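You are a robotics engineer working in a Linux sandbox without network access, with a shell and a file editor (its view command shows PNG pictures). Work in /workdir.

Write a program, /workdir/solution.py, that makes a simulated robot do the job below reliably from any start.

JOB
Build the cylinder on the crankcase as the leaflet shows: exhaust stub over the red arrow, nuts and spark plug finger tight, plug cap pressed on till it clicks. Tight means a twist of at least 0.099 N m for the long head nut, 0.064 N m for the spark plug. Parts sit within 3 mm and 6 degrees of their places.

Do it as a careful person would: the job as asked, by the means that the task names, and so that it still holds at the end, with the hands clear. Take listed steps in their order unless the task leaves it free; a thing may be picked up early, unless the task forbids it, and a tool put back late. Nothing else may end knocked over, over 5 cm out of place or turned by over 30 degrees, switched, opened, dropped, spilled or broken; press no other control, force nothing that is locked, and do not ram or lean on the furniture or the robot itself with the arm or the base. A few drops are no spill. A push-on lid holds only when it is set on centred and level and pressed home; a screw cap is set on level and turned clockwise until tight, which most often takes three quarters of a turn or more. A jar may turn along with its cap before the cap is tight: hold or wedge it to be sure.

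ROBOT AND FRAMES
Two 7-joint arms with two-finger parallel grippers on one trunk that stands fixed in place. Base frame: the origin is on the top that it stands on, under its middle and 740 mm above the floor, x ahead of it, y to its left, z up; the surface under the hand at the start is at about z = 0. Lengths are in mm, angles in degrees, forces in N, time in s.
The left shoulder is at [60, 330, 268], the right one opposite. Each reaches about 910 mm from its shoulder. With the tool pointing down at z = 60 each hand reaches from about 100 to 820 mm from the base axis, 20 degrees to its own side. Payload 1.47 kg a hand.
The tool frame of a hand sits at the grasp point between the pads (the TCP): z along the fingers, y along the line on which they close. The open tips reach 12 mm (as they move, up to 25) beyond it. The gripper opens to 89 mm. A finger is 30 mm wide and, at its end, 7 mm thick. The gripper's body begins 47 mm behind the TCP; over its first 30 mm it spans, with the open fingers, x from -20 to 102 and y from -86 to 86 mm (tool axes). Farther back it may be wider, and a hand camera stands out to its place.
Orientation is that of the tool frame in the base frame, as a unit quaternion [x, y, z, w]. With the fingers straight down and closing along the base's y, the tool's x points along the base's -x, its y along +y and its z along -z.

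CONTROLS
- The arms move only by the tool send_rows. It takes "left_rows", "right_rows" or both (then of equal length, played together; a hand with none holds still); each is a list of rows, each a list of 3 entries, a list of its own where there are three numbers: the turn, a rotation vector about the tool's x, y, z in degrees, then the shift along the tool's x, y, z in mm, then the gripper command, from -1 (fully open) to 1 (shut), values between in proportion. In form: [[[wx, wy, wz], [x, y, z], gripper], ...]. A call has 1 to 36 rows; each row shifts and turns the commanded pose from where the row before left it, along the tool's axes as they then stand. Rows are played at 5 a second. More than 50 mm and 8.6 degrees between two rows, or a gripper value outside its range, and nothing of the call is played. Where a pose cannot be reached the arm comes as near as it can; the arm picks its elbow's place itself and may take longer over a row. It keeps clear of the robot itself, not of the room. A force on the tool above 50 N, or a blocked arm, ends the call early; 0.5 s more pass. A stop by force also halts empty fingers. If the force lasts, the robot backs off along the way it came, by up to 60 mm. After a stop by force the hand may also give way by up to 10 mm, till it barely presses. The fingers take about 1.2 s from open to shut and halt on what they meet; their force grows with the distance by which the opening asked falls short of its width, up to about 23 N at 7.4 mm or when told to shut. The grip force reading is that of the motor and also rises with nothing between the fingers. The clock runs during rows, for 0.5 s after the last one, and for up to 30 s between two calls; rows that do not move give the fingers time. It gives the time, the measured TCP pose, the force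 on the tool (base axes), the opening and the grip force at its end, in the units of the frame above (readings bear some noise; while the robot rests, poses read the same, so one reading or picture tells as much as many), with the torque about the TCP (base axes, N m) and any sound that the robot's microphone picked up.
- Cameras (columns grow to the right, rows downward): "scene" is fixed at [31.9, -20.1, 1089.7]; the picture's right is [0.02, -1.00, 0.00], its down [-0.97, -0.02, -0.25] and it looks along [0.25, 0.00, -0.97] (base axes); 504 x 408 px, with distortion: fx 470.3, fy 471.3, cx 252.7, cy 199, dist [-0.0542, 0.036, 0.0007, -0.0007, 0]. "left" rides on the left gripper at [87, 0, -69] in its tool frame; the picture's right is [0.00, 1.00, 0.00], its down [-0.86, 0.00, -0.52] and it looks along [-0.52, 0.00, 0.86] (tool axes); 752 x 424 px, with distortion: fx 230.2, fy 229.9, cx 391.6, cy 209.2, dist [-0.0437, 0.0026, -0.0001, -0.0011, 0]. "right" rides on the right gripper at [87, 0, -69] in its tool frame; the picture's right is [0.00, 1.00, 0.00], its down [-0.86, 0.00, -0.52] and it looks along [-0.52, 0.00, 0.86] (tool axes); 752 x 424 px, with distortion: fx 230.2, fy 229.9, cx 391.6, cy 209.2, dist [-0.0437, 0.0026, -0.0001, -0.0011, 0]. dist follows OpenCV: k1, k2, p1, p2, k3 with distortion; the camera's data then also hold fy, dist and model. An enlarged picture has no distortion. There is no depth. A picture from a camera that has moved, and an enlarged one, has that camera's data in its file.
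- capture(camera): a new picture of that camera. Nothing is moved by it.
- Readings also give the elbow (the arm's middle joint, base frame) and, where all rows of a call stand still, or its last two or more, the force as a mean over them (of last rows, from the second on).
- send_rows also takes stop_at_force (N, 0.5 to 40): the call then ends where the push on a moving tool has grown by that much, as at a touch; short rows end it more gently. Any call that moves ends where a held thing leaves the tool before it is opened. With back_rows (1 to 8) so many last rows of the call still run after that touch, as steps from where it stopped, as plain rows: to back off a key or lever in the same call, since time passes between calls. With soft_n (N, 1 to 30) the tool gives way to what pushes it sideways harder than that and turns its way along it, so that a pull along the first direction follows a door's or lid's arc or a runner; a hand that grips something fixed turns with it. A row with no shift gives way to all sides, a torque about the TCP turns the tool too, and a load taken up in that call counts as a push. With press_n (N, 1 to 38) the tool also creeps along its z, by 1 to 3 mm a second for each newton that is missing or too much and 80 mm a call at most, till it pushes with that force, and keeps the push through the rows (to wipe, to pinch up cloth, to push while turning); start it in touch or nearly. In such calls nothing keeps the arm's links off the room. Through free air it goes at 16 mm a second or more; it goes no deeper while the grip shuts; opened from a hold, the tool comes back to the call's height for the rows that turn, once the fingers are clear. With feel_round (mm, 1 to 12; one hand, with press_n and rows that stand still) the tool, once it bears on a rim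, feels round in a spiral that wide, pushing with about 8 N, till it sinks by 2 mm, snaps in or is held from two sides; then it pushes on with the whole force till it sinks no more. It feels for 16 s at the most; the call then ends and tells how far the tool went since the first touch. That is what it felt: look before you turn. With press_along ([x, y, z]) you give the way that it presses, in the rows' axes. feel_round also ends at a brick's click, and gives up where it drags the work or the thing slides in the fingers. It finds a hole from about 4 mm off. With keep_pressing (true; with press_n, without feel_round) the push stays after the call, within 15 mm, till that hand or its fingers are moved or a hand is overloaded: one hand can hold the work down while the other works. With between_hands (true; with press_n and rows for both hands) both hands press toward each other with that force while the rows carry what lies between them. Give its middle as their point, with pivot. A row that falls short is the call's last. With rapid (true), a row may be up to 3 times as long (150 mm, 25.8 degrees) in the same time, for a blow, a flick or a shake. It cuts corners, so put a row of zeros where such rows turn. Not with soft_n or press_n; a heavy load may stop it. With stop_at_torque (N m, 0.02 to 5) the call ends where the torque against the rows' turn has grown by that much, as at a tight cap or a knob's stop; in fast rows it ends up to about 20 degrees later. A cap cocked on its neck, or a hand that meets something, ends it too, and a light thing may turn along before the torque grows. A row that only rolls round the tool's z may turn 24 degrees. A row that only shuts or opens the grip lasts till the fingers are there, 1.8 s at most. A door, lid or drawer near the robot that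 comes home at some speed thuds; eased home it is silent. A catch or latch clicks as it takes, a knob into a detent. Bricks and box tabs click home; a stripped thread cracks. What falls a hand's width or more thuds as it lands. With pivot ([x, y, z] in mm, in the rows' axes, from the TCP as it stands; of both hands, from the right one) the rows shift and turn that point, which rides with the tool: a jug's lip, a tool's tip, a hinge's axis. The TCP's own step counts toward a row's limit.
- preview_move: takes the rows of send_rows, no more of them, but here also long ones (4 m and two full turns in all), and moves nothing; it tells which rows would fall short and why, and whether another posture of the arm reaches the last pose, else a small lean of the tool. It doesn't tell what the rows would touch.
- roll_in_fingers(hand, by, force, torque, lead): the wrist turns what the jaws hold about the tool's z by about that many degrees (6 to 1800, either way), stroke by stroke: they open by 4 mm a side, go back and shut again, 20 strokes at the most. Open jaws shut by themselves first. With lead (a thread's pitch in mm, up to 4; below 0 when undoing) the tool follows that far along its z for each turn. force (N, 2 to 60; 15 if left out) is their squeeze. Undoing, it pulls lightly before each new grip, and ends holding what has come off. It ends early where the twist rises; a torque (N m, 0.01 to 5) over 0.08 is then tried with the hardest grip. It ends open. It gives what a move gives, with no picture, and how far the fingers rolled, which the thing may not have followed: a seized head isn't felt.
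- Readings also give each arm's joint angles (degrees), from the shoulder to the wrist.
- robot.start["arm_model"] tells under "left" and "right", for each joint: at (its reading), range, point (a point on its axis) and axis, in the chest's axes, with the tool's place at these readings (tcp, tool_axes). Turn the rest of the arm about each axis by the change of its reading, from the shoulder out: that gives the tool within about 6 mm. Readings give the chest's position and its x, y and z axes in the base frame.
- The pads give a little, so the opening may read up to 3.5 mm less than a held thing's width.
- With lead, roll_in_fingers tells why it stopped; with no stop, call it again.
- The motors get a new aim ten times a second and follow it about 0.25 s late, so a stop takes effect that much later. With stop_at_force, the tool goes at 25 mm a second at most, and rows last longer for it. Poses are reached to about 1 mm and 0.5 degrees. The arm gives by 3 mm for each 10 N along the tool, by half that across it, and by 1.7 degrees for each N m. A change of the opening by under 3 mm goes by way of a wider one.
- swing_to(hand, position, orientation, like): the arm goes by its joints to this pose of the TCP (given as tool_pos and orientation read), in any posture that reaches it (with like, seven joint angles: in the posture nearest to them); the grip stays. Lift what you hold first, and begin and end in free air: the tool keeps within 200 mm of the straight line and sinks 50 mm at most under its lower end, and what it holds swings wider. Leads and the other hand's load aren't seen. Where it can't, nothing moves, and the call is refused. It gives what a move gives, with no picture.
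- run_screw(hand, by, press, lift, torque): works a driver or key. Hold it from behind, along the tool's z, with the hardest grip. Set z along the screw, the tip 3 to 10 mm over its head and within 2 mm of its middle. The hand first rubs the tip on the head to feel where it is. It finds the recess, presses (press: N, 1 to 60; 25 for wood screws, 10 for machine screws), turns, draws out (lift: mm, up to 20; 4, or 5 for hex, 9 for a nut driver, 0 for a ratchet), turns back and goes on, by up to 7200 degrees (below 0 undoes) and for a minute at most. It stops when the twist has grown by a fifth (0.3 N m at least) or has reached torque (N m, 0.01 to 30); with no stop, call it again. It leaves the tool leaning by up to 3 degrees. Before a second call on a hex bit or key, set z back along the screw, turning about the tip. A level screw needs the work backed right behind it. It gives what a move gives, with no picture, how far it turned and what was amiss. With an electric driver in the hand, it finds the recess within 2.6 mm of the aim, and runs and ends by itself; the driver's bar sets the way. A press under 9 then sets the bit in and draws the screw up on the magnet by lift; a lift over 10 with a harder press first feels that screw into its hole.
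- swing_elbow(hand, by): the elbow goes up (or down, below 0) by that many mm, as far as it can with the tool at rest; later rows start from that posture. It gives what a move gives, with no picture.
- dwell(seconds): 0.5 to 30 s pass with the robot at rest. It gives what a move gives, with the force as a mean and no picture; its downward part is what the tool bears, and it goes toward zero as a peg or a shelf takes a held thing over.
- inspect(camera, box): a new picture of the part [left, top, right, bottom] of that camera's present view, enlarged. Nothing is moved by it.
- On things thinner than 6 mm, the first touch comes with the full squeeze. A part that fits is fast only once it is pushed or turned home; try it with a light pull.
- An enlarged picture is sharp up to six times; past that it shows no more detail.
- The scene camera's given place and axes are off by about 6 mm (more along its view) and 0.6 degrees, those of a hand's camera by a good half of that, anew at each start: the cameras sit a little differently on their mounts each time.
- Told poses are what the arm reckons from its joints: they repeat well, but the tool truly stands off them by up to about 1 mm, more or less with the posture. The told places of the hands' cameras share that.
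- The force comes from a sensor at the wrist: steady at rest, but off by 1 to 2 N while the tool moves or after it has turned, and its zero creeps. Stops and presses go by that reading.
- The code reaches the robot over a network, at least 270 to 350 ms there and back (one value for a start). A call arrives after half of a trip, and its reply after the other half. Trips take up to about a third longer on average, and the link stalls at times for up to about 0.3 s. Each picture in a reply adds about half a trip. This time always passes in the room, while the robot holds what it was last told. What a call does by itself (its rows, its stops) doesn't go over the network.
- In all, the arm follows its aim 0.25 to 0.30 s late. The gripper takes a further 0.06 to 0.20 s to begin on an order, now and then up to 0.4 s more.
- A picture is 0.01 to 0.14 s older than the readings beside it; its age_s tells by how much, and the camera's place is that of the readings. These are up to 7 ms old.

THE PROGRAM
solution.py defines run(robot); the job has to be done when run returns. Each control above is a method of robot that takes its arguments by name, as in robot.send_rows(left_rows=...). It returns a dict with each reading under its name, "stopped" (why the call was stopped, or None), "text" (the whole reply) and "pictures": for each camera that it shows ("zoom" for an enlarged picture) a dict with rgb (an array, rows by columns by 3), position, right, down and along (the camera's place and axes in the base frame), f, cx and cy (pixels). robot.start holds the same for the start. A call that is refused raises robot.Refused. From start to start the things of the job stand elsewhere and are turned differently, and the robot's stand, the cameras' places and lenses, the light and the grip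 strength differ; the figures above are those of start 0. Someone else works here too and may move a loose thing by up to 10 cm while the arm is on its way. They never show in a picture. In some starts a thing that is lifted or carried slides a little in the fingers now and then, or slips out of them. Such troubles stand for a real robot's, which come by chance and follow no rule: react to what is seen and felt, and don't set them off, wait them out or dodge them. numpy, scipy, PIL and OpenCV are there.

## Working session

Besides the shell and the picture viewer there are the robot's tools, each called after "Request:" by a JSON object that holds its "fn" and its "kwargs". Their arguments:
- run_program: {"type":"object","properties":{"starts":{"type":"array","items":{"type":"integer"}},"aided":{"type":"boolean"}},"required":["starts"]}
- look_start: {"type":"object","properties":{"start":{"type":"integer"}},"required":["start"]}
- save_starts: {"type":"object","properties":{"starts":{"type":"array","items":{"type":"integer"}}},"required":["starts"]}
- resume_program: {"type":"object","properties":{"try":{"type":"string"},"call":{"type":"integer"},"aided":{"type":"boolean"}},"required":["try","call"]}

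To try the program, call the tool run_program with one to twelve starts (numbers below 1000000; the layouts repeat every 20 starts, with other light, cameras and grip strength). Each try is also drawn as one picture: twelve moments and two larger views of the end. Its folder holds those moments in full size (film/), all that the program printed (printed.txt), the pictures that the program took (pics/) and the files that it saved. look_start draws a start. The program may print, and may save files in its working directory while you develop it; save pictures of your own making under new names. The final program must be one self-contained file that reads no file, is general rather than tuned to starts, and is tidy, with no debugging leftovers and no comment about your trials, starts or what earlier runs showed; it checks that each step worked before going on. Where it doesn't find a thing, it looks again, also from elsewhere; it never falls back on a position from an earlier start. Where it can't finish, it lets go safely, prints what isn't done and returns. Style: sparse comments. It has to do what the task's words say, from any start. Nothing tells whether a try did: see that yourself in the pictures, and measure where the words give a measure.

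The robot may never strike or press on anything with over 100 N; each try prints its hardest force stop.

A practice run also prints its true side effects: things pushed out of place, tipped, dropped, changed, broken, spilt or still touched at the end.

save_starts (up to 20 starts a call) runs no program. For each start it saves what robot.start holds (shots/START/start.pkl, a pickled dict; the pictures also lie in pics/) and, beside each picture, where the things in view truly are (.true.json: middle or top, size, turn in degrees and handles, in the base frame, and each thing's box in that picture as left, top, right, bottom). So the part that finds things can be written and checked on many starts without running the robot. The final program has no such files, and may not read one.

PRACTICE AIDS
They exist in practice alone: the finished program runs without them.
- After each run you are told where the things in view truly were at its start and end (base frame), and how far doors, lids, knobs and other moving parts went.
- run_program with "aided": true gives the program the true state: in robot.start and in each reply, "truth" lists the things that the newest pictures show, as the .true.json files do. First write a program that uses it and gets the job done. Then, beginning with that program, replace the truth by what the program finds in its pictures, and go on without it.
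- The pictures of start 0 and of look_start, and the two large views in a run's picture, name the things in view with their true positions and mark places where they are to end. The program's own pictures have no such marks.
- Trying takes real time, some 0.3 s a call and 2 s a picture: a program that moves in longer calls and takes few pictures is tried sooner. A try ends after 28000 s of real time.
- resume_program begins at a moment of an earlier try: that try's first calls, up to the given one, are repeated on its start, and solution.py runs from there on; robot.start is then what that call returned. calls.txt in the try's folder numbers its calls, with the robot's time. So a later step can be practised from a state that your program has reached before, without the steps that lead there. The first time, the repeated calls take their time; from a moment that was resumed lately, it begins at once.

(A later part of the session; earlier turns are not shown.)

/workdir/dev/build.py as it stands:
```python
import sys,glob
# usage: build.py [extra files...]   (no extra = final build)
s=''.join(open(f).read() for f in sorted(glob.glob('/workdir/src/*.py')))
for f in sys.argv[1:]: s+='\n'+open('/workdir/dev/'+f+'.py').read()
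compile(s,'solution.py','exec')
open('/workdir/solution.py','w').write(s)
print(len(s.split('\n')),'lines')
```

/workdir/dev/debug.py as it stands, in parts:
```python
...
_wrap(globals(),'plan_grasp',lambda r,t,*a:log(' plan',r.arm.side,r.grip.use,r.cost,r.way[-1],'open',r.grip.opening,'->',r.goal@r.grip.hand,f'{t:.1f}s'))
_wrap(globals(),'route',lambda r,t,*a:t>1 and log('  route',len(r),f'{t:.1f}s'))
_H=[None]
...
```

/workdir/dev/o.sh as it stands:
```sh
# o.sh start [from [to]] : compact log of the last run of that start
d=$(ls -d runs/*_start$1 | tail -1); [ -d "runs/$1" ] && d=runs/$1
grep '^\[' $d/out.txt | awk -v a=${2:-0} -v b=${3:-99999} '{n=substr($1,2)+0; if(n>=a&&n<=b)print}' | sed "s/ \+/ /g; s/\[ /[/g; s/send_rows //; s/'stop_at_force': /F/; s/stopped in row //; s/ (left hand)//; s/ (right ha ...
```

Request:
{"fn": "run_program", "kwargs": {"starts": [241,242,243,247,249,251,256,259], "aided": true}}

```text
start 241: the program ran to its end; ended at 46 s after 24 calls; force stops 0; side effects: none; picture: runs/028_start241/film.png
truly, at the start (base frame, mm): green base gasket middle [283.0, 245.0, 18.0], turned -90.0 degrees; black cylinder barrel middle [441.0, 55.0, 43.0], turned 90.0 degrees; copper head gasket middle [410.0, 245.0, 18.0], turned -90.0 degrees; cylinder head middle [201.0, 124.0, 21.0], turned 117.0 degrees; hollow dowel middle [261.0, -423.0, 17.0], turned -162.0 degrees; hollow dowel middle [346.0, -235.0, 17.0], turned -34.0 degrees; head washer middle [260.0, -190.0, 18.0], turned -90.0 degrees; head washer middle [260.0, -245.0, 18.0], turned -90.0 degrees; head washer middle [260.0, -300.0, 18.0], turned -90.0 degrees; head washer middle [260.0, -355.0, 18.0], turned -90.0 degrees; long head nut middle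 [290.0, -255.0, 20.0], turned 167.0 degrees; long head nut middle [437.0, -243.0, 20.0], turned 124.0 degrees; long head nut middle [302.0, -165.0, 20.0], turned -81.0 degrees; long head nut middle [222.0, -204.0, 20.0], turned 114.0 degrees; spark plug middle [501.0, -301.0, 32.0], turned 160.0 degrees; red plug cap middle [453.0, -131.0, 38.0], turned 8.0 degrees
truly, at the end (base frame, mm): green base gasket middle [283.0, 245.0, 18.0], turned -90.0 degrees; black cylinder barrel middle [441.0, 55.0, 43.0], turned 90.0 degrees; copper head gasket middle [410.0, 245.0, 18.0], turned -90.0 degrees; cylinder head middle [201.0, 124.0, 21.0], turned 117.0 degrees; hollow dowel middle [261.0, -423.0, 17.0], turned -162.0 degrees; hollow dowel middle [346.0, -235.0, 17.0], turned -34.0 degrees; head washer middle [260.0, -190.0, 18.0], turned -90.0 degrees; head washer middle [260.0, -245.0, 18.0], turned -90.0 degrees; head washer middle [260.0, -300.0, 18.0], turned -90.0 degrees; head washer middle [260.0, -355.0, 18.0], turned -90.0 degrees; long head nut middle [290.0, -255.0, 20.0], turned 167.0 degrees; long head nut middle [437.0, -243.0, 20.0], turned 124.0 degrees; long head nut middle [302.0, -165.0, 20.0], turned -81.0 degrees; long head nut middle [222.0, -204.0, 20.0], turned 114.0 degrees; spark plug middle [501.0, -301.0, 32.0], turned 160.0 degrees; red plug cap middle [453.0, -131.0, 38.0], turned 8.0 degrees
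DEV ABORT TypeError("<lambda>() got an unexpected keyword argument 'by_joints'")

start 242: the program ran to its end; ended at 29 s after 12 calls; force stops 0; side effects: none; picture: runs/028_start242/film.png
truly, at the start (base frame, mm): green base gasket middle [283.0, 295.0, 18.0], turned -90.0 degrees; black cylinder barrel middle [409.0, 160.0, 43.0], turned -90.0 degrees; copper head gasket middle [410.0, 295.0, 18.0], turned -90.0 degrees; cylinder head middle [237.0, 174.0, 22.0], turned 131.0 degrees; hollow dowel middle [224.0, -338.0, 17.0], turned -136.0 degrees; hollow dowel middle [273.0, -103.0, 17.0], turned -151.0 degrees; head washer middle [260.0, -140.0, 18.0], turned -90.0 degrees; head washer middle [260.0, -195.0, 18.0], turned -90.0 degrees; head washer middle [260.0, -250.0, 18.0], turned -90.0 degrees; head washer middle [260.0, -305.0, 18.0], turned -90.0 degrees; long head nut middle [356.0, -187.0, 20.0], turned 125.0 degrees; long head nut middle [473.0, -233.0, 20.0], turned 65.0 degrees; long head nut middle [177.0, -336.0, 10.0], turned 8.0 degrees; long head nut middle [163.0, -154.0, 10.0], turned -73.0 degrees; spark plug middle [413.0, -88.0, 42.0], turned 57.0 degrees; red plug cap middle [241.0, -382.0, 38.0], turned -178.0 degrees
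truly, at the end (base frame, mm): green base gasket middle [283.0, 295.0, 18.0], turned -90.0 degrees; black cylinder barrel middle [409.0, 160.0, 43.0], turned -90.0 degrees; copper head gasket middle [410.0, 295.0, 18.0], turned -90.0 degrees; cylinder head middle [237.0, 174.0, 22.0], turned 131.0 degrees; hollow dowel middle [224.0, -338.0, 17.0], turned -136.0 degrees; hollow dowel middle [273.0, -103.0, 17.0], turned -151.0 degrees; head washer middle [260.0, -140.0, 18.0], turned -90.0 degrees; head washer middle [260.0, -195.0, 18.0], turned -90.0 degrees; head washer middle [260.0, -250.0, 18.0], turned -90.0 degrees; head washer middle [260.0, -305.0, 18.0], turned -90.0 degrees; long head nut middle [356.0, -187.0, 20.0], turned 125.0 degrees; long head nut middle [473.0, -233.0, 20.0], turned 65.0 degrees; long head nut middle [177.0, -336.0, 10.0], turned 8.0 degrees; long head nut middle [163.0, -154.0, 10.0], turned -73.0 degrees; spark plug middle [413.0, -88.0, 42.0], turned 57.0 degrees; red plug cap middle [241.0, -382.0, 38.0], turned -178.0 degrees
DEV ABORT TypeError("<lambda>() got an unexpected keyword argument 'by_joints'")

start 243: the program ran to its end; ended at 139 s after 56 calls; force stops 0; side effects: none; picture: runs/028_start243/film.png
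truly, at the start (base frame, mm): green base gasket middle [283.0, 395.0, 18.0], turned -90.0 degrees; black cylinder barrel middle [409.0, 260.0, 43.0], turned -90.0 degrees; copper head gasket middle [410.0, 395.0, 18.0], turned -90.0 degrees; cylinder head middle [201.0, 249.0, 21.0], turned -115.0 degrees; hollow dowel middle [359.0, -11.0, 17.0], turned 50.0 degrees; hollow dowel middle [299.0, -144.0, 17.0], turned -46.0 degrees; head washer middle [260.0, -40.0, 18.0], turned -90.0 degrees; head washer middle [260.0, -95.0, 18.0], turned -90.0 degrees; head washer middle [260.0, -150.0, 18.0], turned -90.0 degrees; head washer middle [260.0, -205.0, 18.0], turned -90.0 degrees; long head nut middle [338.0, -269.0, 20.0], turned -109.0 degrees; long head nut middle [180.0, 164.0, 10.0], turned 56.0 degrees; long head nut middle [470.0, 67.0, 20.0], turned -131.0 degrees; long head nut middle [402.0, -319.0, 7.0], turned 76.0 degrees; spark plug middle [213.0, -66.0, 42.0], turned -105.0 degrees; red plug cap middle [290.0, -263.0, 38.0], turned -79.0 degrees
truly, at the end (base frame, mm): green base gasket middle [283.0, 395.0, 18.0], turned -90.0 degrees; black cylinder barrel middle [409.0, 260.0, 43.0], turned -90.0 degrees; copper head gasket middle [410.0, 395.0, 18.0], turned -90.0 degrees; cylinder head middle [201.0, 249.0, 21.0], turned -115.0 degrees; hollow dowel middle [359.0, -11.0, 17.0], turned 50.0 degrees; hollow dowel middle [299.0, -144.0, 17.0], turned -46.0 degrees; head washer middle [260.0, -40.0, 18.0], turned -90.0 degrees; head washer middle [260.0, -95.0, 18.0], turned -90.0 degrees; head washer middle [260.0, -150.0, 18.0], turned -90.0 degrees; head washer middle [260.0, -205.0, 18.0], turned -90.0 degrees; long head nut middle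 [338.0, -269.0, 20.0], turned -109.0 degrees; long head nut middle [180.0, 164.0, 10.0], turned 56.0 degrees; long head nut middle [470.0, 67.0, 20.0], turned -131.0 degrees; long head nut middle [402.0, -319.0, 7.0], turned 76.0 degrees; spark plug middle [213.0, -66.0, 42.0], turned -105.0 degrees; red plug cap middle [290.0, -263.0, 38.0], turned -79.0 degrees
DEV ABORT TypeError("<lambda>() got an unexpected keyword argument 'by_joints'")

start 247: the program ran to its end; ended at 84 s after 42 calls; force stops 0; side effects: none; picture: runs/028_start247/film.png
truly, at the start (base frame, mm): green base gasket middle [283.0, 345.0, 18.0], turned -90.0 degrees; black cylinder barrel middle [409.0, 210.0, 43.0], turned -90.0 degrees; copper head gasket middle [410.0, 345.0, 18.0], turned -90.0 degrees; cylinder head middle [251.0, 217.0, 22.0], turned 177.0 degrees; hollow dowel middle [378.0, -153.0, 17.0], turned 55.0 degrees; hollow dowel middle [172.0, -140.0, 7.0], turned -74.0 degrees; head washer middle [260.0, -90.0, 18.0], turned -90.0 degrees; head washer middle [260.0, -145.0, 18.0], turned -90.0 degrees; head washer middle [260.0, -200.0, 18.0], turned -90.0 degrees; head washer middle [260.0, -255.0, 18.0], turned -90.0 degrees; long head nut middle [297.0, -187.0, 20.0], turned 141.0 degrees; long head nut middle [353.0, -241.0, 20.0], turned 90.0 degrees; long head nut middle [412.0, 26.0, 20.0], turned 95.0 degrees; long head nut middle [262.0, -374.0, 7.0], turned -5.0 degrees; spark plug middle [150.0, -109.0, 9.0], turned -1.0 degrees; red plug cap middle [457.0, -321.0, 38.0], turned 6.0 degrees
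truly, at the end (base frame, mm): green base gasket middle [283.0, 345.0, 18.0], turned -90.0 degrees; black cylinder barrel middle [409.0, 210.0, 43.0], turned -90.0 degrees; copper head gasket middle [410.0, 345.0, 18.0], turned -90.0 degrees; cylinder head middle [251.0, 217.0, 22.0], turned 177.0 degrees; hollow dowel middle [378.0, -153.0, 17.0], turned 55.0 degrees; hollow dowel middle [172.0, -140.0, 7.0], turned -74.0 degrees; head washer middle [260.0, -90.0, 18.0], turned -90.0 degrees; head washer middle [260.0, -145.0, 18.0], turned -90.0 degrees; head washer middle [260.0, -200.0, 18.0], turned -90.0 degrees; head washer middle [260.0, -255.0, 18.0], turned -90.0 degrees; long head nut middle [297.0, -187.0, 20.0], turned 141.0 degrees; long head nut middle [353.0, -241.0, 20.0], turned 90.0 degrees; long head nut middle [412.0, 26.0, 20.0], turned 95.0 degrees; long head nut middle [262.0, -374.0, 7.0], turned -5.0 degrees; spark plug middle [150.0, -109.0, 9.0], turned -1.0 degrees; red plug cap middle [457.0, -321.0, 38.0], turned 6.0 degrees
DEV ABORT TypeError("<lambda>() got an unexpected keyword argument 'by_joints'")

start 249: the program ran to its end; ended at 86 s after 40 calls; force stops 0; side effects: none; picture: runs/028_start249/film.png
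truly, at the start (base frame, mm): green base gasket middle [283.0, 345.0, 18.0], turned -90.0 degrees; black cylinder barrel middle [437.0, 187.0, 43.0], turned -76.0 degrees; copper head gasket middle [410.0, 345.0, 18.0], turned -90.0 degrees; cylinder head middle [275.0, 210.0, 22.0], turned -90.0 degrees; hollow dowel middle [162.0, -61.0, 7.0], turned 28.0 degrees; hollow dowel middle [169.0, 117.0, 7.0], turned 162.0 degrees; head washer middle [260.0, -90.0, 18.0], turned -90.0 degrees; head washer middle [260.0, -145.0, 18.0], turned -90.0 degrees; head washer middle [260.0, -200.0, 18.0], turned -90.0 degrees; head washer middle [260.0, -255.0, 18.0], turned -90.0 degrees; long head nut middle [421.0, -332.0, 20.0], turned 100.0 degrees; long head nut middle [504.0, -168.0, 7.0], turned -91.0 degrees; long head nut middle [179.0, -248.0, 10.0], turned -99.0 degrees; long head nut middle [501.0, -110.0, 7.0], turned -86.0 degrees; spark plug middle [302.0, -305.0, 42.0], turned -23.0 degrees; red plug cap middle [287.0, -381.0, 10.0], turned -3.0 degrees
truly, at the end (base frame, mm): green base gasket middle [283.0, 345.0, 18.0], turned -90.0 degrees; black cylinder barrel middle [437.0, 187.0, 43.0], turned -76.0 degrees; copper head gasket middle [410.0, 345.0, 18.0], turned -90.0 degrees; cylinder head middle [275.0, 210.0, 22.0], turned -90.0 degrees; hollow dowel middle [162.0, -61.0, 7.0], turned 28.0 degrees; hollow dowel middle [169.0, 117.0, 7.0], turned 162.0 degrees; head washer middle [260.0, -90.0, 18.0], turned -90.0 degrees; head washer middle [260.0, -145.0, 18.0], turned -90.0 degrees; head washer middle [260.0, -200.0, 18.0], turned -90.0 degrees; head washer middle [260.0, -255.0, 18.0], turned -90.0 degrees; long head nut middle [421.0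, -332.0, 20.0], turned 100.0 degrees; long head nut middle [504.0, -168.0, 7.0], turned -91.0 degrees; long head nut middle [179.0, -248.0, 10.0], turned -99.0 degrees; long head nut middle [501.0, -110.0, 7.0], turned -86.0 degrees; spark plug middle [302.0, -305.0, 42.0], turned -23.0 degrees; red plug cap middle [287.0, -381.0, 10.0], turned -3.0 degrees
DEV ABORT TypeError("<lambda>() got an unexpected keyword argument 'by_joints'")

start 251: the program ran to its end; ended at 178 s after 68 calls; force stops 0; side effects: none; picture: runs/028_start251/film.png
truly, at the start (base frame, mm): green base gasket middle [283.0, 345.0, 18.0], turned -90.0 degrees; black cylinder barrel middle [442.0, 191.0, 43.0], turned -12.0 degrees; copper head gasket middle [410.0, 345.0, 18.0], turned -90.0 degrees; cylinder head middle [196.0, 221.0, 20.0], turned 164.0 degrees; hollow dowel middle [322.0, -92.0, 17.0], turned 162.0 degrees; hollow dowel middle [292.0, -292.0, 17.0], turned 8.0 degrees; head washer middle [260.0, -90.0, 18.0], turned -90.0 degrees; head washer middle [260.0, -145.0, 18.0], turned -90.0 degrees; head washer middle [260.0, -200.0, 18.0], turned -90.0 degrees; head washer middle [260.0, -255.0, 18.0], turned -90.0 degrees; long head nut middle [242.0, 138.0, 20.0], turned -38.0 degrees; long head nut middle [442.0, 53.0, 20.0], turned -49.0 degrees; long head nut middle [489.0, -295.0, 10.0], turned -62.0 degrees; long head nut middle [198.0, -146.0, 7.0], turned -46.0 degrees; spark plug middle [223.0, -279.0, 42.0], turned -40.0 degrees; red plug cap middle [222.0, -218.0, 38.0], turned -160.0 degrees
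truly, at the end (base frame, mm): green base gasket middle [283.0, 345.0, 18.0], turned -90.0 degrees; black cylinder barrel middle [442.0, 191.0, 43.0], turned -12.0 degrees; copper head gasket middle [410.0, 345.0, 18.0], turned -90.0 degrees; cylinder head middle [196.0, 221.0, 20.0], turned 164.0 degrees; hollow dowel middle [322.0, -92.0, 17.0], turned 162.0 degrees; hollow dowel middle [292.0, -292.0, 17.0], turned 8.0 degrees; head washer middle [260.0, -90.0, 18.0], turned -90.0 degrees; head washer middle [260.0, -145.0, 18.0], turned -90.0 degrees; head washer middle [260.0, -200.0, 18.0], turned -90.0 degrees; head washer middle [260.0, -255.0, 18.0], turned -90.0 degrees; long head nut middle [242.0, 138.0, 20.0], turned -38.0 degrees; long head nut middle [442.0, 53.0, 20.0], turned -49.0 degrees; long head nut middle [489.0, -295.0, 10.0], turned -62.0 degrees; long head nut middle [413.0, -21.0, 17.0], turned -134.0 degrees; spark plug middle [223.0, -279.0, 42.0], turned -40.0 degrees; red plug cap middle [222.0, -218.0, 38.0], turned -160.0 degrees
DEV ABORT TypeError("<lambda>() got an unexpected keyword argument 'by_joints'")

start 256: the program ran to its end; ended at 132 s after 53 calls; force stops 0; side effects: none; picture: runs/028_start256/film.png
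truly, at the start (base frame, mm): green base gasket middle [233.0, 295.0, 18.0], turned -90.0 degrees; black cylinder barrel middle [279.0, 140.0, 43.0], turned 10.0 degrees; copper head gasket middle [360.0, 295.0, 18.0], turned -90.0 degrees; cylinder head middle [123.0, 155.0, 18.0], turned -19.0 degrees; hollow dowel middle [171.0, -334.0, 17.0], turned -108.0 degrees; head washer middle [210.0, -140.0, 18.0], turned -90.0 degrees; head washer middle [210.0, -195.0, 18.0], turned -90.0 degrees; head washer middle [210.0, -250.0, 18.0], turned -90.0 degrees; head washer middle [210.0, -305.0, 18.0], turned -90.0 degrees; long head nut middle [413.0, -344.0, 20.0], turned -100.0 degrees; long head nut middle [261.0, -358.0, 20.0], turned 162.0 degrees; long head nut middle [411.0, -174.0, 20.0], turned 110.0 degrees; long head nut middle [258.0, -191.0, 20.0], turned 88.0 degrees; spark plug middle [388.0, -111.0, 42.0], turned -83.0 degrees; red plug cap middle [456.0, -21.0, 21.0], turned 155.0 degrees; cylinder leaflet middle [567.0, 29.0, 133.0], turned -89.0 degrees
truly, at the end (base frame, mm): green base gasket middle [233.0, 295.0, 18.0], turned -90.0 degrees; black cylinder barrel middle [279.0, 140.0, 43.0], turned 10.0 degrees; copper head gasket middle [360.0, 295.0, 18.0], turned -90.0 degrees; cylinder head middle [123.0, 155.0, 18.0], turned -19.0 degrees; hollow dowel middle [171.0, -334.0, 17.0], turned -108.0 degrees; head washer middle [210.0, -140.0, 18.0], turned -90.0 degrees; head washer middle [210.0, -195.0, 18.0], turned -90.0 degrees; head washer middle [210.0, -250.0, 18.0], turned -90.0 degrees; head washer middle [210.0, -305.0, 18.0], turned -90.0 degrees; long head nut middle [413.0, -344.0, 20.0], turned -100.0 degrees; long head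 nut middle [261.0, -358.0, 20.0], turned 162.0 degrees; long head nut middle [411.0, -174.0, 20.0], turned 110.0 degrees; long head nut middle [258.0, -191.0, 20.0], turned 88.0 degrees; spark plug middle [388.0, -111.0, 42.0], turned -83.0 degrees; red plug cap middle [503.0, -279.0, 10.0], turned 30.0 degrees; cylinder leaflet middle [567.0, 29.0, 133.0], turned -89.0 degrees
DEV ABORT TypeError("<lambda>() got an unexpected keyword argument 'by_joints'")

start 259: the program ran to its end; ended at 627 s after 162 calls; force stops 0; side effects: none; picture: runs/028_start259/film.png
truly, at the start (base frame, mm): green base gasket middle [283.0, 245.0, 18.0], turned -90.0 degrees; black cylinder barrel middle [409.0, 110.0, 43.0], turned -90.0 degrees; copper head gasket middle [410.0, 245.0, 18.0], turned -90.0 degrees; cylinder head middle [205.0, 111.0, 21.0], turned 108.0 degrees; hollow dowel middle [452.0, -36.0, 17.0], turned -155.0 degrees; hollow dowel middle [349.0, -199.0, 17.0], turned 10.0 degrees; head washer middle [260.0, -190.0, 18.0], turned -90.0 degrees; head washer middle [260.0, -245.0, 18.0], turned -90.0 degrees; head washer middle [260.0, -300.0, 18.0], turned -90.0 degrees; head washer middle [260.0, -355.0, 18.0], turned -90.0 degrees; long head nut middle [491.0, 24.0, 10.0], turned 45.0 degrees; long head nut middle [190.0, -390.0, 7.0], turned -80.0 degrees; long head nut middle [425.0, -228.0, 20.0], turned 104.0 degrees; long head nut middle [421.0, -305.0, 20.0], turned 28.0 degrees; spark plug middle [354.0, -167.0, 42.0], turned -168.0 degrees; red plug cap middle [212.0, -422.0, 38.0], turned -51.0 degrees
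truly, at the end (base frame, mm): green base gasket middle [283.0, 245.0, 18.0], turned -90.0 degrees; black cylinder barrel middle [409.0, 110.0, 43.0], turned -90.0 degrees; copper head gasket middle [410.0, 245.0, 18.0], turned -90.0 degrees; cylinder head middle [205.0, 111.0, 21.0], turned 108.0 degrees; hollow dowel middle [452.0, -36.0, 17.0], turned -155.0 degrees; hollow dowel middle [349.0, -199.0, 17.0], turned 10.0 degrees; head washer middle [260.0, -190.0, 18.0], turned -90.0 degrees; head washer middle [260.0, -245.0, 18.0], turned -90.0 degrees; head washer middle [260.0, -300.0, 18.0], turned -90.0 degrees; head washer middle [260.0, -355.0, 18.0], turned -90.0 degrees; long head nut middle [491.0, 24.0, 10.0], turned 45.0 degrees; long head nut middle [190.0, -390.0, 7.0], turned -80.0 degrees; long head nut middle [425.0, -228.0, 20.0], turned 104.0 degrees; long head nut middle [421.0, -305.0, 20.0], turned 28.0 degrees; spark plug middle [354.0, -167.0, 42.0], turned -168.0 degrees; red plug cap middle [212.0, -422.0, 38.0], turned -51.0 degrees
DEV ABORT TypeError("<lambda>() got an unexpected keyword argument 'by_joints'")
```

```bash
cd /workdir && sed -i "s/_wrap(globals(),'route',lambda r,t,\*a:/_wrap(globals(),'route',lambda r,t,*a,**k:/" dev/debug.py && python3 dev/build.py debug xbase e11; W=150 sh dev/o.sh 259 | grep -v " rec \|preview" | tail -n +6 | head -20; sh dev/o.sh 259 | grep -c preview; W=150 sh dev/o.sh 239 | grep -v " rec \|preview" | grep "plan" | tail -n 12;  sh dev/o.sh 239 | grep -c preview; W=200 sh dev/o.sh 259 | grep preview | sed 's/.*preview_move//; s/short by.*//; s/row [0-9 ]*//g' | sort | uniq -c
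```

```text
2048 lines
[30 67s] calibrate miss 0.16
[30 67s] cal right [-1.1 -5.8 -0.5] y0 t0.2 [300.2 -59.5 0. ]
[32 73s] leaflet [522.2 -37.5 0. ]
[36 73s] scan v15 missing []
[36 73s] == take nut [177.4 -391.1 6.2] y100 t90.4 az10
[40 98s] tri [179.7 -390.1 6.5] y100 t90.0 az10 T[0.4 -1.6 0.5] y10 t90
[40 98s] plan left shift 250.44 [201.4 -382.3 29.4] y-152 t130.0 az-152 open 27 -> [344.6 -406.3 39.1] y-93 t130.0 az-93
[53 158s] tri [179.5 -390.1 6.5] y100 t90.0 az10 T[0.6 -1.6 0.5] y10 t90
[53 158s] plan left shift 260.53 [201.2 -382.2 29.4] y-152 t130.0 az-152 open 27 -> [344.6 -406.3 39.1] y-92 t130.0 az-92
[66 216s] tri [179.6 -390.2 6.5] y100 t90.0 az10 T[0.6 -1.5 0.5] y10 t90
[66 216s] plan left shift 290.12 [201.2 -382.3 29.4] y-152 t130.0 az-152 open 27 -> [344.6 -406.3 39.1] y-92 t130.0 az-92
[79 276s] tri [179.6 -390.4 6.5] y100 t90.0 az10 T[0.6 -1.4 0.5] y10 t90
[79 276s] plan left shift 347.41 [201.2 -382.3 29.4] y-152 t130.0 az-152 open 27 -> [344.5 -406.3 39.1] y-92 t130.0 az-92
[92 333s] tri [179.5 -390.2 6.5] y100 t90.0 az10 T[0.7 -1.5 0.5] y10 t90
[92 333s] plan left shift 454.82 [201.2 -382.3 29.4] y-152 t130.0 az-152 open 27 -> [344.7 -406.3 39.1] y-93 t130.0 az-93
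[97 361s] FAIL no grasp was found for the nut
[97 361s] RECOVER None [390.3 209.3 399.3] y0 88.8 [20.7 -22.7 -0.5 111. -0.2 91.7 20.3]
[97 361s] == take nut [179.5 -390.2 6.5] y100 t90.0 az10
[105 389s] tri [179.3 -390.3 6.5] y100 t90.0 az10 T[0.8 -1.5 0.5] y10 t90
[105 389s] plan left shift 243.82 [201. -382.2 29.4] y-152 t130.0 az-152 open 27 -> [344.5 -406.3 39.1] y-92 t130.0 az-92
0
[292 918s] plan right fit 25.17 [433.2 -304. 40.9] y-2 open 27 -> [337.8 -21.3 196.5] y45
[294 924s] plan right fit 24.2 [430.7 -304.1 40.9] y0 open 27 -> [335.6 -23.4 196.5] y45
[317 1121s] plan right stand 56.42 [214. -421.8 60. ] y0 t160.0 az180 open 35 -> [348.2 -418.7 60. ] y0 t160.0 az-180
[323 1140s] plan right stand 56.99 [213.3 -420.9 60. ] y-0 t160.0 az-180 open 35 -> [348.2 -418.7 60. ] y0 t160.0 az-180
[334 1166s] plan right stand 27.51 [196.2 -388.6 30.1] y10 t150.0 az-170 open 28.8 -> [451.9 -394.8 36.5] y-91 t120.0 az-91
[341 1176s] plan right stand 28.21 [196.4 -388.7 30.1] y11 t150.0 az-169 open 28.8 -> [450.6 -394.8 36.5] y-88 t120.0 az-88
[352 1211s] plan right fit 2.38 [451.6 -418.4 40.9] y-120 open 27 -> [271.5 -88. 196.5] y30
[355 1216s] plan right fit 2.21 [452.8 -418.2 40.9] y-118 open 27 -> [271.5 -88. 196.5] y30
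[379 1392s] plan right fit 5.73 [353.9 -166.1 66.9] y73 open 28 -> [300.4 -58.9 197.9] y90
[381 1398s] plan right fit 4.97 [354.7 -165.6 66.9] y71 open 28 -> [300.4 -58.9 197.9] y90
[406 1558s] plan right fit 0.26 [346.6 -418.7 59. ] y-45 open 35 -> [300.4 -58.9 217.5] y15
[408 1564s] plan right fit 0.14 [348.2 -417.3 59. ] y-45 open 35 -> [300.4 -58.9 217.5] y15
13
```

Request:
{"fn": "run_program", "kwargs": {"starts": [241,242,243,247,249,256], "aided": true}}

```text
start 241: the program ran to its end; ended at 172 s after 131 calls; force stops 3, the hardest at 50 N; side effects: none; picture: runs/029_start241/film.png
truly, at the start (base frame, mm): green base gasket middle [283.0, 245.0, 18.0], turned -90.0 degrees; black cylinder barrel middle [441.0, 55.0, 43.0], turned 90.0 degrees; copper head gasket middle [410.0, 245.0, 18.0], turned -90.0 degrees; cylinder head middle [201.0, 124.0, 21.0], turned 117.0 degrees; hollow dowel middle [261.0, -423.0, 17.0], turned -162.0 degrees; hollow dowel middle [346.0, -235.0, 17.0], turned -34.0 degrees; head washer middle [260.0, -190.0, 18.0], turned -90.0 degrees; head washer middle [260.0, -245.0, 18.0], turned -90.0 degrees; head washer middle [260.0, -300.0, 18.0], turned -90.0 degrees; head washer middle [260.0, -355.0, 18.0], turned -90.0 degrees; long head nut middle [290.0, -255.0, 20.0], turned 167.0 degrees; long head nut middle [437.0, -243.0, 20.0], turned 124.0 degrees; long head nut middle [302.0, -165.0, 20.0], turned -81.0 degrees; long head nut middle [222.0, -204.0, 20.0], turned 114.0 degrees; spark plug middle [501.0, -301.0, 32.0], turned 160.0 degrees; red plug cap middle [453.0, -131.0, 38.0], turned 8.0 degrees
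truly, at the end (base frame, mm): green base gasket middle [283.0, 245.0, 18.0], turned -90.0 degrees; black cylinder barrel middle [441.0, 55.0, 43.0], turned 90.0 degrees; copper head gasket middle [410.0, 245.0, 18.0], turned -90.0 degrees; cylinder head middle [201.0, 124.0, 21.0], turned 117.0 degrees; hollow dowel middle [261.0, -423.0, 17.0], turned -162.0 degrees; hollow dowel middle [346.0, -235.0, 17.0], turned -34.0 degrees; head washer middle [260.0, -190.0, 18.0], turned -90.0 degrees; head washer middle [260.0, -245.0, 18.0], turned -90.0 degrees; head washer middle [260.0, -300.0, 18.0], turned -90.0 degrees; head washer middle [260.0, -355.0, 18.0], turned -90.0 degrees; long head nut middle [290.0, -255.0, 20.0], turned 167.0 degrees; long head nut middle [437.0, -243.0, 20.0], turned 124.0 degrees; long head nut middle [302.0, -165.0, 20.0], turned -81.0 degrees; long head nut middle [222.0, -204.0, 20.0], turned 114.0 degrees; spark plug middle [501.0, -301.0, 32.0], turned 160.0 degrees; red plug cap middle [453.0, -131.0, 38.0], turned 8.0 degrees

start 242: the program ran to its end; ended at 211 s after 182 calls; force stops 0; side effects: none; picture: runs/029_start242/film.png
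truly, at the start (base frame, mm): green base gasket middle [283.0, 295.0, 18.0], turned -90.0 degrees; black cylinder barrel middle [409.0, 160.0, 43.0], turned -90.0 degrees; copper head gasket middle [410.0, 295.0, 18.0], turned -90.0 degrees; cylinder head middle [237.0, 174.0, 22.0], turned 131.0 degrees; hollow dowel middle [224.0, -338.0, 17.0], turned -136.0 degrees; hollow dowel middle [273.0, -103.0, 17.0], turned -151.0 degrees; head washer middle [260.0, -140.0, 18.0], turned -90.0 degrees; head washer middle [260.0, -195.0, 18.0], turned -90.0 degrees; head washer middle [260.0, -250.0, 18.0], turned -90.0 degrees; head washer middle [260.0, -305.0, 18.0], turned -90.0 degrees; long head nut middle [356.0, -187.0, 20.0], turned 125.0 degrees; long head nut middle [473.0, -233.0, 20.0], turned 65.0 degrees; long head nut middle [177.0, -336.0, 10.0], turned 8.0 degrees; long head nut middle [163.0, -154.0, 10.0], turned -73.0 degrees; spark plug middle [413.0, -88.0, 42.0], turned 57.0 degrees; red plug cap middle [241.0, -382.0, 38.0], turned -178.0 degrees
truly, at the end (base frame, mm): green base gasket middle [283.0, 295.0, 18.0], turned -90.0 degrees; black cylinder barrel middle [409.0, 160.0, 43.0], turned -90.0 degrees; copper head gasket middle [410.0, 295.0, 18.0], turned -90.0 degrees; cylinder head middle [237.0, 174.0, 22.0], turned 131.0 degrees; hollow dowel middle [224.0, -338.0, 17.0], turned -136.0 degrees; hollow dowel middle [273.0, -103.0, 17.0], turned -151.0 degrees; head washer middle [260.0, -140.0, 18.0], turned -90.0 degrees; head washer middle [260.0, -195.0, 18.0], turned -90.0 degrees; head washer middle [260.0, -250.0, 18.0], turned -90.0 degrees; head washer middle [260.0, -305.0, 18.0], turned -90.0 degrees; long head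 nut middle [356.0, -187.0, 20.0], turned 125.0 degrees; long head nut middle [473.0, -233.0, 20.0], turned 65.0 degrees; long head nut middle [177.0, -336.0, 10.0], turned 8.0 degrees; long head nut middle [163.0, -154.0, 10.0], turned -73.0 degrees; spark plug middle [413.0, -88.0, 42.0], turned 57.0 degrees; red plug cap middle [241.0, -382.0, 38.0], turned -178.0 degrees

start 243: the program ran to its end; ended at 425 s after 225 calls; force stops 0; side effects: none; picture: runs/029_start243/film.png
truly, at the start (base frame, mm): green base gasket middle [283.0, 395.0, 18.0], turned -90.0 degrees; black cylinder barrel middle [409.0, 260.0, 43.0], turned -90.0 degrees; copper head gasket middle [410.0, 395.0, 18.0], turned -90.0 degrees; cylinder head middle [201.0, 249.0, 21.0], turned -115.0 degrees; hollow dowel middle [359.0, -11.0, 17.0], turned 50.0 degrees; hollow dowel middle [299.0, -144.0, 17.0], turned -46.0 degrees; head washer middle [260.0, -40.0, 18.0], turned -90.0 degrees; head washer middle [260.0, -95.0, 18.0], turned -90.0 degrees; head washer middle [260.0, -150.0, 18.0], turned -90.0 degrees; head washer middle [260.0, -205.0, 18.0], turned -90.0 degrees; long head nut middle [338.0, -269.0, 20.0], turned -109.0 degrees; long head nut middle [180.0, 164.0, 10.0], turned 56.0 degrees; long head nut middle [470.0, 67.0, 20.0], turned -131.0 degrees; long head nut middle [402.0, -319.0, 7.0], turned 76.0 degrees; spark plug middle [213.0, -66.0, 42.0], turned -105.0 degrees; red plug cap middle [290.0, -263.0, 38.0], turned -79.0 degrees
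truly, at the end (base frame, mm): green base gasket middle [283.0, 395.0, 18.0], turned -90.0 degrees; black cylinder barrel middle [409.0, 261.0, 43.0], turned -89.0 degrees; copper head gasket middle [410.0, 395.0, 18.0], turned -90.0 degrees; cylinder head middle [203.0, 247.0, 21.0], turned -115.0 degrees; hollow dowel middle [359.0, -11.0, 17.0], turned 50.0 degrees; hollow dowel middle [299.0, -144.0, 17.0], turned -46.0 degrees; head washer middle [260.0, -43.0, 18.0], turned -90.0 degrees; head washer middle [260.0, -95.0, 18.0], turned -90.0 degrees; head washer middle [260.0, -150.0, 18.0], turned -90.0 degrees; head washer middle [260.0, -205.0, 18.0], turned -90.0 degrees; long head nut middle [338.0, -269.0, 20.0], turned -109.0 degrees; long head nut middle [180.0, 164.0, 10.0], turned 56.0 degrees; long head nut middle [470.0, 67.0, 20.0], turned -131.0 degrees; long head nut middle [450.0, -60.0, 20.0], turned 120.0 degrees; spark plug middle [213.0, -66.0, 42.0], turned -105.0 degrees; red plug cap middle [290.0, -263.0, 38.0], turned -79.0 degrees

start 247: the program ran to its end; ended at 194 s after 102 calls; force stops 0; side effects: none; picture: runs/029_start247/film.png
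truly, at the start (base frame, mm): green base gasket middle [283.0, 345.0, 18.0], turned -90.0 degrees; black cylinder barrel middle [409.0, 210.0, 43.0], turned -90.0 degrees; copper head gasket middle [410.0, 345.0, 18.0], turned -90.0 degrees; cylinder head middle [251.0, 217.0, 22.0], turned 177.0 degrees; hollow dowel middle [378.0, -153.0, 17.0], turned 55.0 degrees; hollow dowel middle [172.0, -140.0, 7.0], turned -74.0 degrees; head washer middle [260.0, -90.0, 18.0], turned -90.0 degrees; head washer middle [260.0, -145.0, 18.0], turned -90.0 degrees; head washer middle [260.0, -200.0, 18.0], turned -90.0 degrees; head washer middle [260.0, -255.0, 18.0], turned -90.0 degrees; long head nut middle [297.0, -187.0, 20.0], turned 141.0 degrees; long head nut middle [353.0, -241.0, 20.0], turned 90.0 degrees; long head nut middle [412.0, 26.0, 20.0], turned 95.0 degrees; long head nut middle [262.0, -374.0, 7.0], turned -5.0 degrees; spark plug middle [150.0, -109.0, 9.0], turned -1.0 degrees; red plug cap middle [457.0, -321.0, 38.0], turned 6.0 degrees
truly, at the end (base frame, mm): green base gasket middle [283.0, 345.0, 18.0], turned -90.0 degrees; black cylinder barrel middle [409.0, 210.0, 43.0], turned -90.0 degrees; copper head gasket middle [410.0, 345.0, 18.0], turned -90.0 degrees; cylinder head middle [251.0, 217.0, 22.0], turned 177.0 degrees; hollow dowel middle [378.0, -153.0, 17.0], turned 55.0 degrees; hollow dowel middle [172.0, -140.0, 7.0], turned -74.0 degrees; head washer middle [260.0, -90.0, 18.0], turned -90.0 degrees; head washer middle [260.0, -145.0, 18.0], turned -90.0 degrees; head washer middle [260.0, -200.0, 18.0], turned -90.0 degrees; head washer middle [260.0, -255.0, 18.0], turned -90.0 degrees; long head nut middle [297.0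, -187.0, 20.0], turned 141.0 degrees; long head nut middle [353.0, -241.0, 20.0], turned 90.0 degrees; long head nut middle [412.0, 26.0, 20.0], turned 95.0 degrees; long head nut middle [345.0, -322.0, 20.0], turned 90.0 degrees; spark plug middle [150.0, -109.0, 9.0], turned -1.0 degrees; red plug cap middle [457.0, -321.0, 38.0], turned 6.0 degrees

start 249: the program ran to its end; ended at 461 s after 222 calls; force stops 0; side effects: none; picture: runs/029_start249/film.png
truly, at the start (base frame, mm): green base gasket middle [283.0, 345.0, 18.0], turned -90.0 degrees; black cylinder barrel middle [437.0, 187.0, 43.0], turned -76.0 degrees; copper head gasket middle [410.0, 345.0, 18.0], turned -90.0 degrees; cylinder head middle [275.0, 210.0, 22.0], turned -90.0 degrees; hollow dowel middle [162.0, -61.0, 7.0], turned 28.0 degrees; hollow dowel middle [169.0, 117.0, 7.0], turned 162.0 degrees; head washer middle [260.0, -90.0, 18.0], turned -90.0 degrees; head washer middle [260.0, -145.0, 18.0], turned -90.0 degrees; head washer middle [260.0, -200.0, 18.0], turned -90.0 degrees; head washer middle [260.0, -255.0, 18.0], turned -90.0 degrees; long head nut middle [421.0, -332.0, 20.0], turned 100.0 degrees; long head nut middle [504.0, -168.0, 7.0], turned -91.0 degrees; long head nut middle [179.0, -248.0, 10.0], turned -99.0 degrees; long head nut middle [501.0, -110.0, 7.0], turned -86.0 degrees; spark plug middle [302.0, -305.0, 42.0], turned -23.0 degrees; red plug cap middle [287.0, -381.0, 10.0], turned -3.0 degrees
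truly, at the end (base frame, mm): green base gasket middle [283.0, 345.0, 18.0], turned -90.0 degrees; black cylinder barrel middle [437.0, 187.0, 43.0], turned -76.0 degrees; copper head gasket middle [410.0, 345.0, 18.0], turned -90.0 degrees; cylinder head middle [275.0, 210.0, 22.0], turned -90.0 degrees; hollow dowel middle [162.0, -61.0, 7.0], turned 28.0 degrees; hollow dowel middle [169.0, 117.0, 7.0], turned 162.0 degrees; head washer middle [260.0, -90.0, 18.0], turned -90.0 degrees; head washer middle [260.0, -145.0, 18.0], turned -90.0 degrees; head washer middle [260.0, -200.0, 18.0], turned -90.0 degrees; head washer middle [260.0, -255.0, 18.0], turned -90.0 degrees; long head nut middle [421.0, -332.0, 20.0], turned 100.0 degrees; long head nut middle [452.0, -138.0, 20.0], turned -90.0 degrees; long head nut middle [346.0, -110.0, 20.0], turned -90.0 degrees; long head nut middle [450.0, -48.0, 20.0], turned -180.0 degrees; spark plug middle [302.0, -305.0, 42.0], turned -23.0 degrees; red plug cap middle [450.0, 42.0, 38.0], turned -126.0 degrees

start 256: the program ran to its end; ended at 412 s after 180 calls; force stops 0; side effects: none; picture: runs/029_start256/film.png
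truly, at the start (base frame, mm): green base gasket middle [233.0, 295.0, 18.0], turned -90.0 degrees; black cylinder barrel middle [279.0, 140.0, 43.0], turned 10.0 degrees; copper head gasket middle [360.0, 295.0, 18.0], turned -90.0 degrees; cylinder head middle [123.0, 155.0, 18.0], turned -19.0 degrees; hollow dowel middle [171.0, -334.0, 17.0], turned -108.0 degrees; head washer middle [210.0, -140.0, 18.0], turned -90.0 degrees; head washer middle [210.0, -195.0, 18.0], turned -90.0 degrees; head washer middle [210.0, -250.0, 18.0], turned -90.0 degrees; head washer middle [210.0, -305.0, 18.0], turned -90.0 degrees; long head nut middle [413.0, -344.0, 20.0], turned -100.0 degrees; long head nut middle [261.0, -358.0, 20.0], turned 162.0 degrees; long head nut middle [411.0, -174.0, 20.0], turned 110.0 degrees; long head nut middle [258.0, -191.0, 20.0], turned 88.0 degrees; spark plug middle [388.0, -111.0, 42.0], turned -83.0 degrees; red plug cap middle [456.0, -21.0, 21.0], turned 155.0 degrees; cylinder leaflet middle [567.0, 29.0, 133.0], turned -89.0 degrees
truly, at the end (base frame, mm): green base gasket middle [233.0, 295.0, 18.0], turned -90.0 degrees; black cylinder barrel middle [279.0, 140.0, 43.0], turned 10.0 degrees; copper head gasket middle [360.0, 295.0, 18.0], turned -90.0 degrees; cylinder head middle [123.0, 155.0, 18.0], turned -19.0 degrees; hollow dowel middle [364.0, -11.0, 17.0], turned 100.0 degrees; hollow dowel middle [504.0, -371.0, 7.0], turned -108.0 degrees; head washer middle [210.0, -140.0, 18.0], turned -90.0 degrees; head washer middle [210.0, -195.0, 18.0], turned -90.0 degrees; head washer middle [210.0, -250.0, 18.0], turned -90.0 degrees; head washer middle [210.0, -305.0, 18.0], turned -90.0 degrees; long head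 nut middle [413.0, -344.0, 20.0], turned -100.0 degrees; long head nut middle [261.0, -358.0, 20.0], turned 162.0 degrees; long head nut middle [411.0, -174.0, 20.0], turned 110.0 degrees; long head nut middle [258.0, -191.0, 20.0], turned 89.0 degrees; spark plug middle [388.0, -111.0, 42.0], turned -83.0 degrees; red plug cap middle [505.0, -281.0, 28.0], turned 108.0 degrees
```

```bash
cd /workdir; W=260 sh dev/o.sh 241 | grep -n -B4 -A2 "swing_to\|  > \| > " | grep -v "^--" | cut -c1-250 | head -40; grep -h "REFUSED\|SHORT\|FAIL" runs/029*/out.txt | cut -c1-200 | head -20
```

```text
11-[13 37s] LIM left (60 -330) 36 81 0 0 1 r None None None every row is in reach
12-[13 37s] LIM left (60 -330) 36 81 0 40 1 r None None None every row is in reach
13-[13 37s] LIM left (60 -330) 36 81 0 22 20 r None None None every row is in reach
14-[13 37s] LIM left (60 -330) 36 81 0 22 60 r None None None every row is in reach
15:[14 44s] > {} [left hand out of reach approached as far as the arm can: row 17 (row 17: the arm would meet the other arm; short by 0.0 mm and 12.0 degrees)] [213.9 -218.7 294.7] [0.1 -0.2 0.1] 22.4
16-[14 44s] SHORT [213.7 -218.3 100.1] y126 at [213.9 -218.7 294.7] y-133 t179.9 [44.4 22.2 38.4 82.1 -13.8 80.4 -49.6] ["left joints allow a turn about the tools z of: [0.0 -230.0]"]
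17-[15 46s] sw 2.3 0.91 0.15 moved 19.2 off [-0. -0. 0. 0. 0. -0. -0.]
86-[60 131s] sw 1.3 0.31 0.39 moved 8.77 off [-2. -0. 2. 0. 1. -0. -0.]
87-[61 132s] sw 1.4 0.4 0.32 moved 11.48 off [-3. -0. 3. 0. 0. -0. -0.]
88-[62 133s] LIM left (0 0) -20 -20 0 22 1 r None None None every row is in reach
89-[62 133s] LIM left (0 0) -20 -20 0 22 30 r None None None every row is in reach
90:[64 139s] > dwell {} [settle] [-260.1 -447.1 539.6] [1.1 0.8 -0.5] 88.8
91-[64 139s] SHORT [150.7 -54.8 104.5] y-20 t160.0 az160 at [154.5 -62.9 123. ] y-19 t167.8 az169 [70.7 0.7 0.9 134.1 13.4 52.1 43.9] []
92-[65 141s] sw 1.2 0.62 0.35 moved 0.9 off [-1. -0. 1. 0. -0. -0. 0.]
93-[66 142s] sw 1.3 12.63 5.35 moved 8.22 off [1. -4. 1. 2. -3. -4. 4.]
94-[67 143s] sw 1.1 20.36 8.21 moved 4.97 off [1. -5. 1. 3. -4. -6. 6.]
95:[68 146s] > {} [stops so far: 1 the hardest at 50 N 11: the force on the tool passed its limit at 50 N (the readings are from after the stop)] [153.6 -51.2 159.9] [-0.7 0.4 0.9] 22.4
96-[68 146s] the left arm 11: the force on the tool passed its limit at 50 N (the readings are from after the stop); the commanded pose is now the measured one
97-[69 148s] sw 1.4 0.39 0.25 moved 1.5 off [-1. 0. 1. 0. -0. 0. -0.]
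98-[70 149s] sw 1.2 0.4 0.17 moved 8.98 off [-3. -0. 3. 0. 0. -0. -0.]
99:[71 150s] > swing_to {} [stops so far: 2 the hardest at 50 N stopped: the force on the tool passed its limit at 50 N (the readings are from after the stop)] [141.2 -52.9 131.5] [-1.8 1.6 0.6] 22.4
100-[71 150s] the left arm stopped: the force on the tool passed its limit at 50 N (the readings are from after the stop); the commanded pose is now the measured one
101-[72 152s] sw 1.6 0.41 0.13 moved 14.92 off [-4. -0. 4. 0. 0. -0. -0.]
105-[76 157s] LIM left (0 0) -20 -20 -37 22 1 r None None None every row is in reach
106-[76 157s] LIM left (0 0) -20 -20 -37 22 30 r None None None every row is in reach
107-[77 159s] sw 2.2 0.62 0.29 moved 1.76 off [-1. -0. 1. 0. -0. -0. -0.]
108-[78 161s] sw 2.0 6.55 3.71 moved 45.7 off [-1. -4. 0. 4. 1. -3. 1.]
109:[79 163s] > swing_to {} [stops so far: 3 the hardest at 50 N stopped: the force on the tool passed its limit at 50 N (the readings are from after the stop)] [179.4 -60.0 125.9] [-2.9 8.1 6.1] 22.4
110-[79 163s] the left arm stopped: the force on the tool passed its limit at 50 N (the readings are from after the stop); the commanded pose is now the measured one
111-[80 164s] sw 1.2 0.5 0.28 moved 6.36 off [-1. -0. 1. 0. -0. -0. 0.]
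[14 44s]   SHORT [ 213.7 -218.3  100.1] y126 t180.0 at [ 213.9 -218.7  294.7] y-133 t179.9 [ 44.4  22.2  38.4  82.1 -13.8  80.4 -49.6] ["left joints allow a turn about the tool's z of: [0.0, -230.0]"]
[64 139s]   SHORT [150.7 -54.8 104.5] y-20 t160.0 az160 at [154.5 -62.9 123. ] y-19 t167.8 az169 [ 70.7   0.7   0.9 134.1  13.4  52.1  43.9] []
[50 91s] FAIL there is no clear way for the right arm
[56 101s] FAIL there is no clear way for the right arm
```

```bash
cd /workdir && for s in 241 242; do W=300 sh dev/o.sh $s | grep LIM | sed 's/^.*LIM //; s/row [0-9]*: //; s/the arm would meet the robots //; s/short by.*degrees; //; s/another posture.*/AP/; s/no clear posture.*/NO/; s/ at its end.*shoulder)//; s/left /L/; s/right /R/; s/(60 -330)/b/; s/every row.*/ok/; s/; / /g' | awk '{k=$1" "$2" "$3" "$4; if($1 ~ /\(0/){k=k" "$5; $5=""}; if(k!=p){printf "\n%s: ",k; p=k}; $1=$2=$3=$4=""; printf "%s |",$0}' | sed 's/  */ /g'; done
```

```text
Lb 36 36 0: 22 1 r None None None ok | 0 1 r None None None ok | 40 1 r None None None ok | 22 20 r None None None ok | 22 60 r None None None ok |
Lb 36 81 0: 22 1 r None None None ok | 0 1 r None None None ok | 40 1 r None None None ok | 22 20 r None None None ok | 22 60 r None None None ok |
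Lb 36 126 0: 22 1 r 140 33.33 4.7 body NO | 0 1 r 140 42.82 12.73 body NO | 40 1 r 140 24.98 -2.55 body NO | 22 20 r 140 30.69 5.43 body NO | 22 60 r None None None ok |
Lb 36 36 -20: 22 1 r 84 4.46 1.06 body NO | 0 1 r 84 4.04 0.66 body NO | 40 1 r 84 5.86 0.46 body NO | 22 20 r 90 4.34 8.67 body NO | 22 60 r None None None ok |
Lb 36 36 -37: 22 1 r None None None ok | 0 1 r None None None ok | 40 1 r None None None ok | 22 20 r 90 6.88 24.36 body NO | 22 60 r 90 6.88 30.62 body NO |
Lb 36 -8 -37: 22 1 r 90 1.21 10.94 body NO | 0 1 r 90 7.91 13.21 body NO | 40 1 r 90 -3.76 7.93 body NO | 22 20 r 98 5.13 18.5 body NO | 22 60 r 98 5.13 18.5 body NO |
Lb 36 216 35: 22 1 r 90 8.75 -15.41 body NO | 0 1 r 90 8.68 -14.83 body NO | 40 1 r 90 10.38 -14.53 body NO | 22 20 r 90 6.57 -16.23 body NO | 22 60 r None None None ok |
Lb 36 216 50: 22 60 r 86 5.22 15.17 body NO |
Lb 36 172 50: 22 1 r 88 -0.6 10.74 body NO | 0 1 r 88 6.02 10.31 body NO | 40 1 r 88 -5.57 10.09 body NO | 22 20 r 96 5.04 18.3 body NO | 22 60 r None None None ok |
L(0 0) -20 -20 0: 22 1 r None None None ok | 22 30 r None None None ok |
L(0 0) -20 -20 -37: 22 1 r None None None ok | 22 30 r None None None ok |
L(0 0) -20 -70 -30: 22 1 r 66 -7.64 1.75 body NO | 22 30 r 70 -3.66 4.35 body NO |
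Rb 36 36 -37: 22 1 r None None None ok | 40 1 r None None None ok | 22 20 r 90 6.88 24.36 body NO | 22 60 r 90 6.88 30.62 body NO |
Rb 36 36 -28: 22 1 r None None None ok | 40 1 r None None None ok | 22 20 r 92 5.7 22.83 body NO | 22 60 r None None None ok |
Rb 36 36 -50: 22 1 r None None None ok | 40 1 r None None None ok | 22 20 r 86 5.22 28.36 body NO | 22 60 r 86 5.22 35.04 body NO |
Rb 36 -8 -37: 22 1 r 90 1.21 10.94 body NO | 40 1 r 90 -3.76 7.93 body NO | 22 20 r 98 5.13 18.5 body NO | 22 60 r 98 5.13 18.5 body NO |
Rb 36 66 -37: 22 1 r None None None ok | 40 1 r None None None ok | 22 20 r 94 3.41 22.2 body NO | 22 60 r 94 3.41 22.35 body NO |
Rb 36 -34 -45: 22 1 r 100 7.01 7.46 body NO | 40 1 r 100 0.41 2.51 body NO | 22 20 r 102 7.39 8.59 body NO | 22 60 r 102 7.42 14.19 body NO |
Rb 36 186 50: 22 1 r 84 -1.79 8.88 body NO | 40 1 r 84 -4.32 8.13 body NO | 22 20 r 94 5.75 18.42 body NO | 22 60 r None None None ok |
Rb 36 -114 50: 22 60 r 90 1.5 13.63 body NO |
Rb 0 0 -37: 22 1 r None None None ok | 40 1 r None None None ok | 22 20 r 92 8.05 26.48 body NO | 22 60 r 92 8.91 32.81 body NO |
Rb 0 0 -28: 22 1 r 84 5.07 17.55 body NO | 40 1 r 84 6.96 16.83 body NO | 22 20 r 94 7.75 22.83 body NO | 22 60 r None None None ok |
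Rb 0 0 -50: 22 1 r None None None ok | 40 1 r None None None ok | 22 20 r 90 9.4 32.01 body NO | 22 60 r 88 7.02 37.21 body NO |
Rb 0 -44 -37: 22 1 r 92 3.21 12.65 body NO | 40 1 r 92 -2.03 9.78 body NO | 22 20 r 102 8.05 22.2 body NO | 22 60 r 102 8.91 22.22 body NO |
Rb 0 30 -37: 22 1 r 90 3.43 18.8 body NO | 40 1 r 90 0.71 18.09 body NO | 22 20 r 98 7.53 22.2 body NO | 22 60 r 98 7.53 26.47 body NO |
Rb 0 -70 -45: 22 1 r 98 4.95 5.72 body NO | 40 1 r 98 -1.58 0.71 body NO | 22 20 r 104 8.39 8.59 body NO | 22 60 r 104 8.08 15.71 body NO |
Rb 0 150 50: 22 1 r 86 -0.03 10.87 body NO | 40 1 r 86 -2.47 10.13 body NO | 22 20 r 96 7.67 20.46 body NO | 22 60 r None None None ok |
Rb 0 -150 50: 22 1 r 86 -0.03 10.87 body NO | 40 1 r 86 -2.47 10.13 body NO | 22 20 r 96 7.67 20.46 body NO | 22 60 r None None None ok |
```

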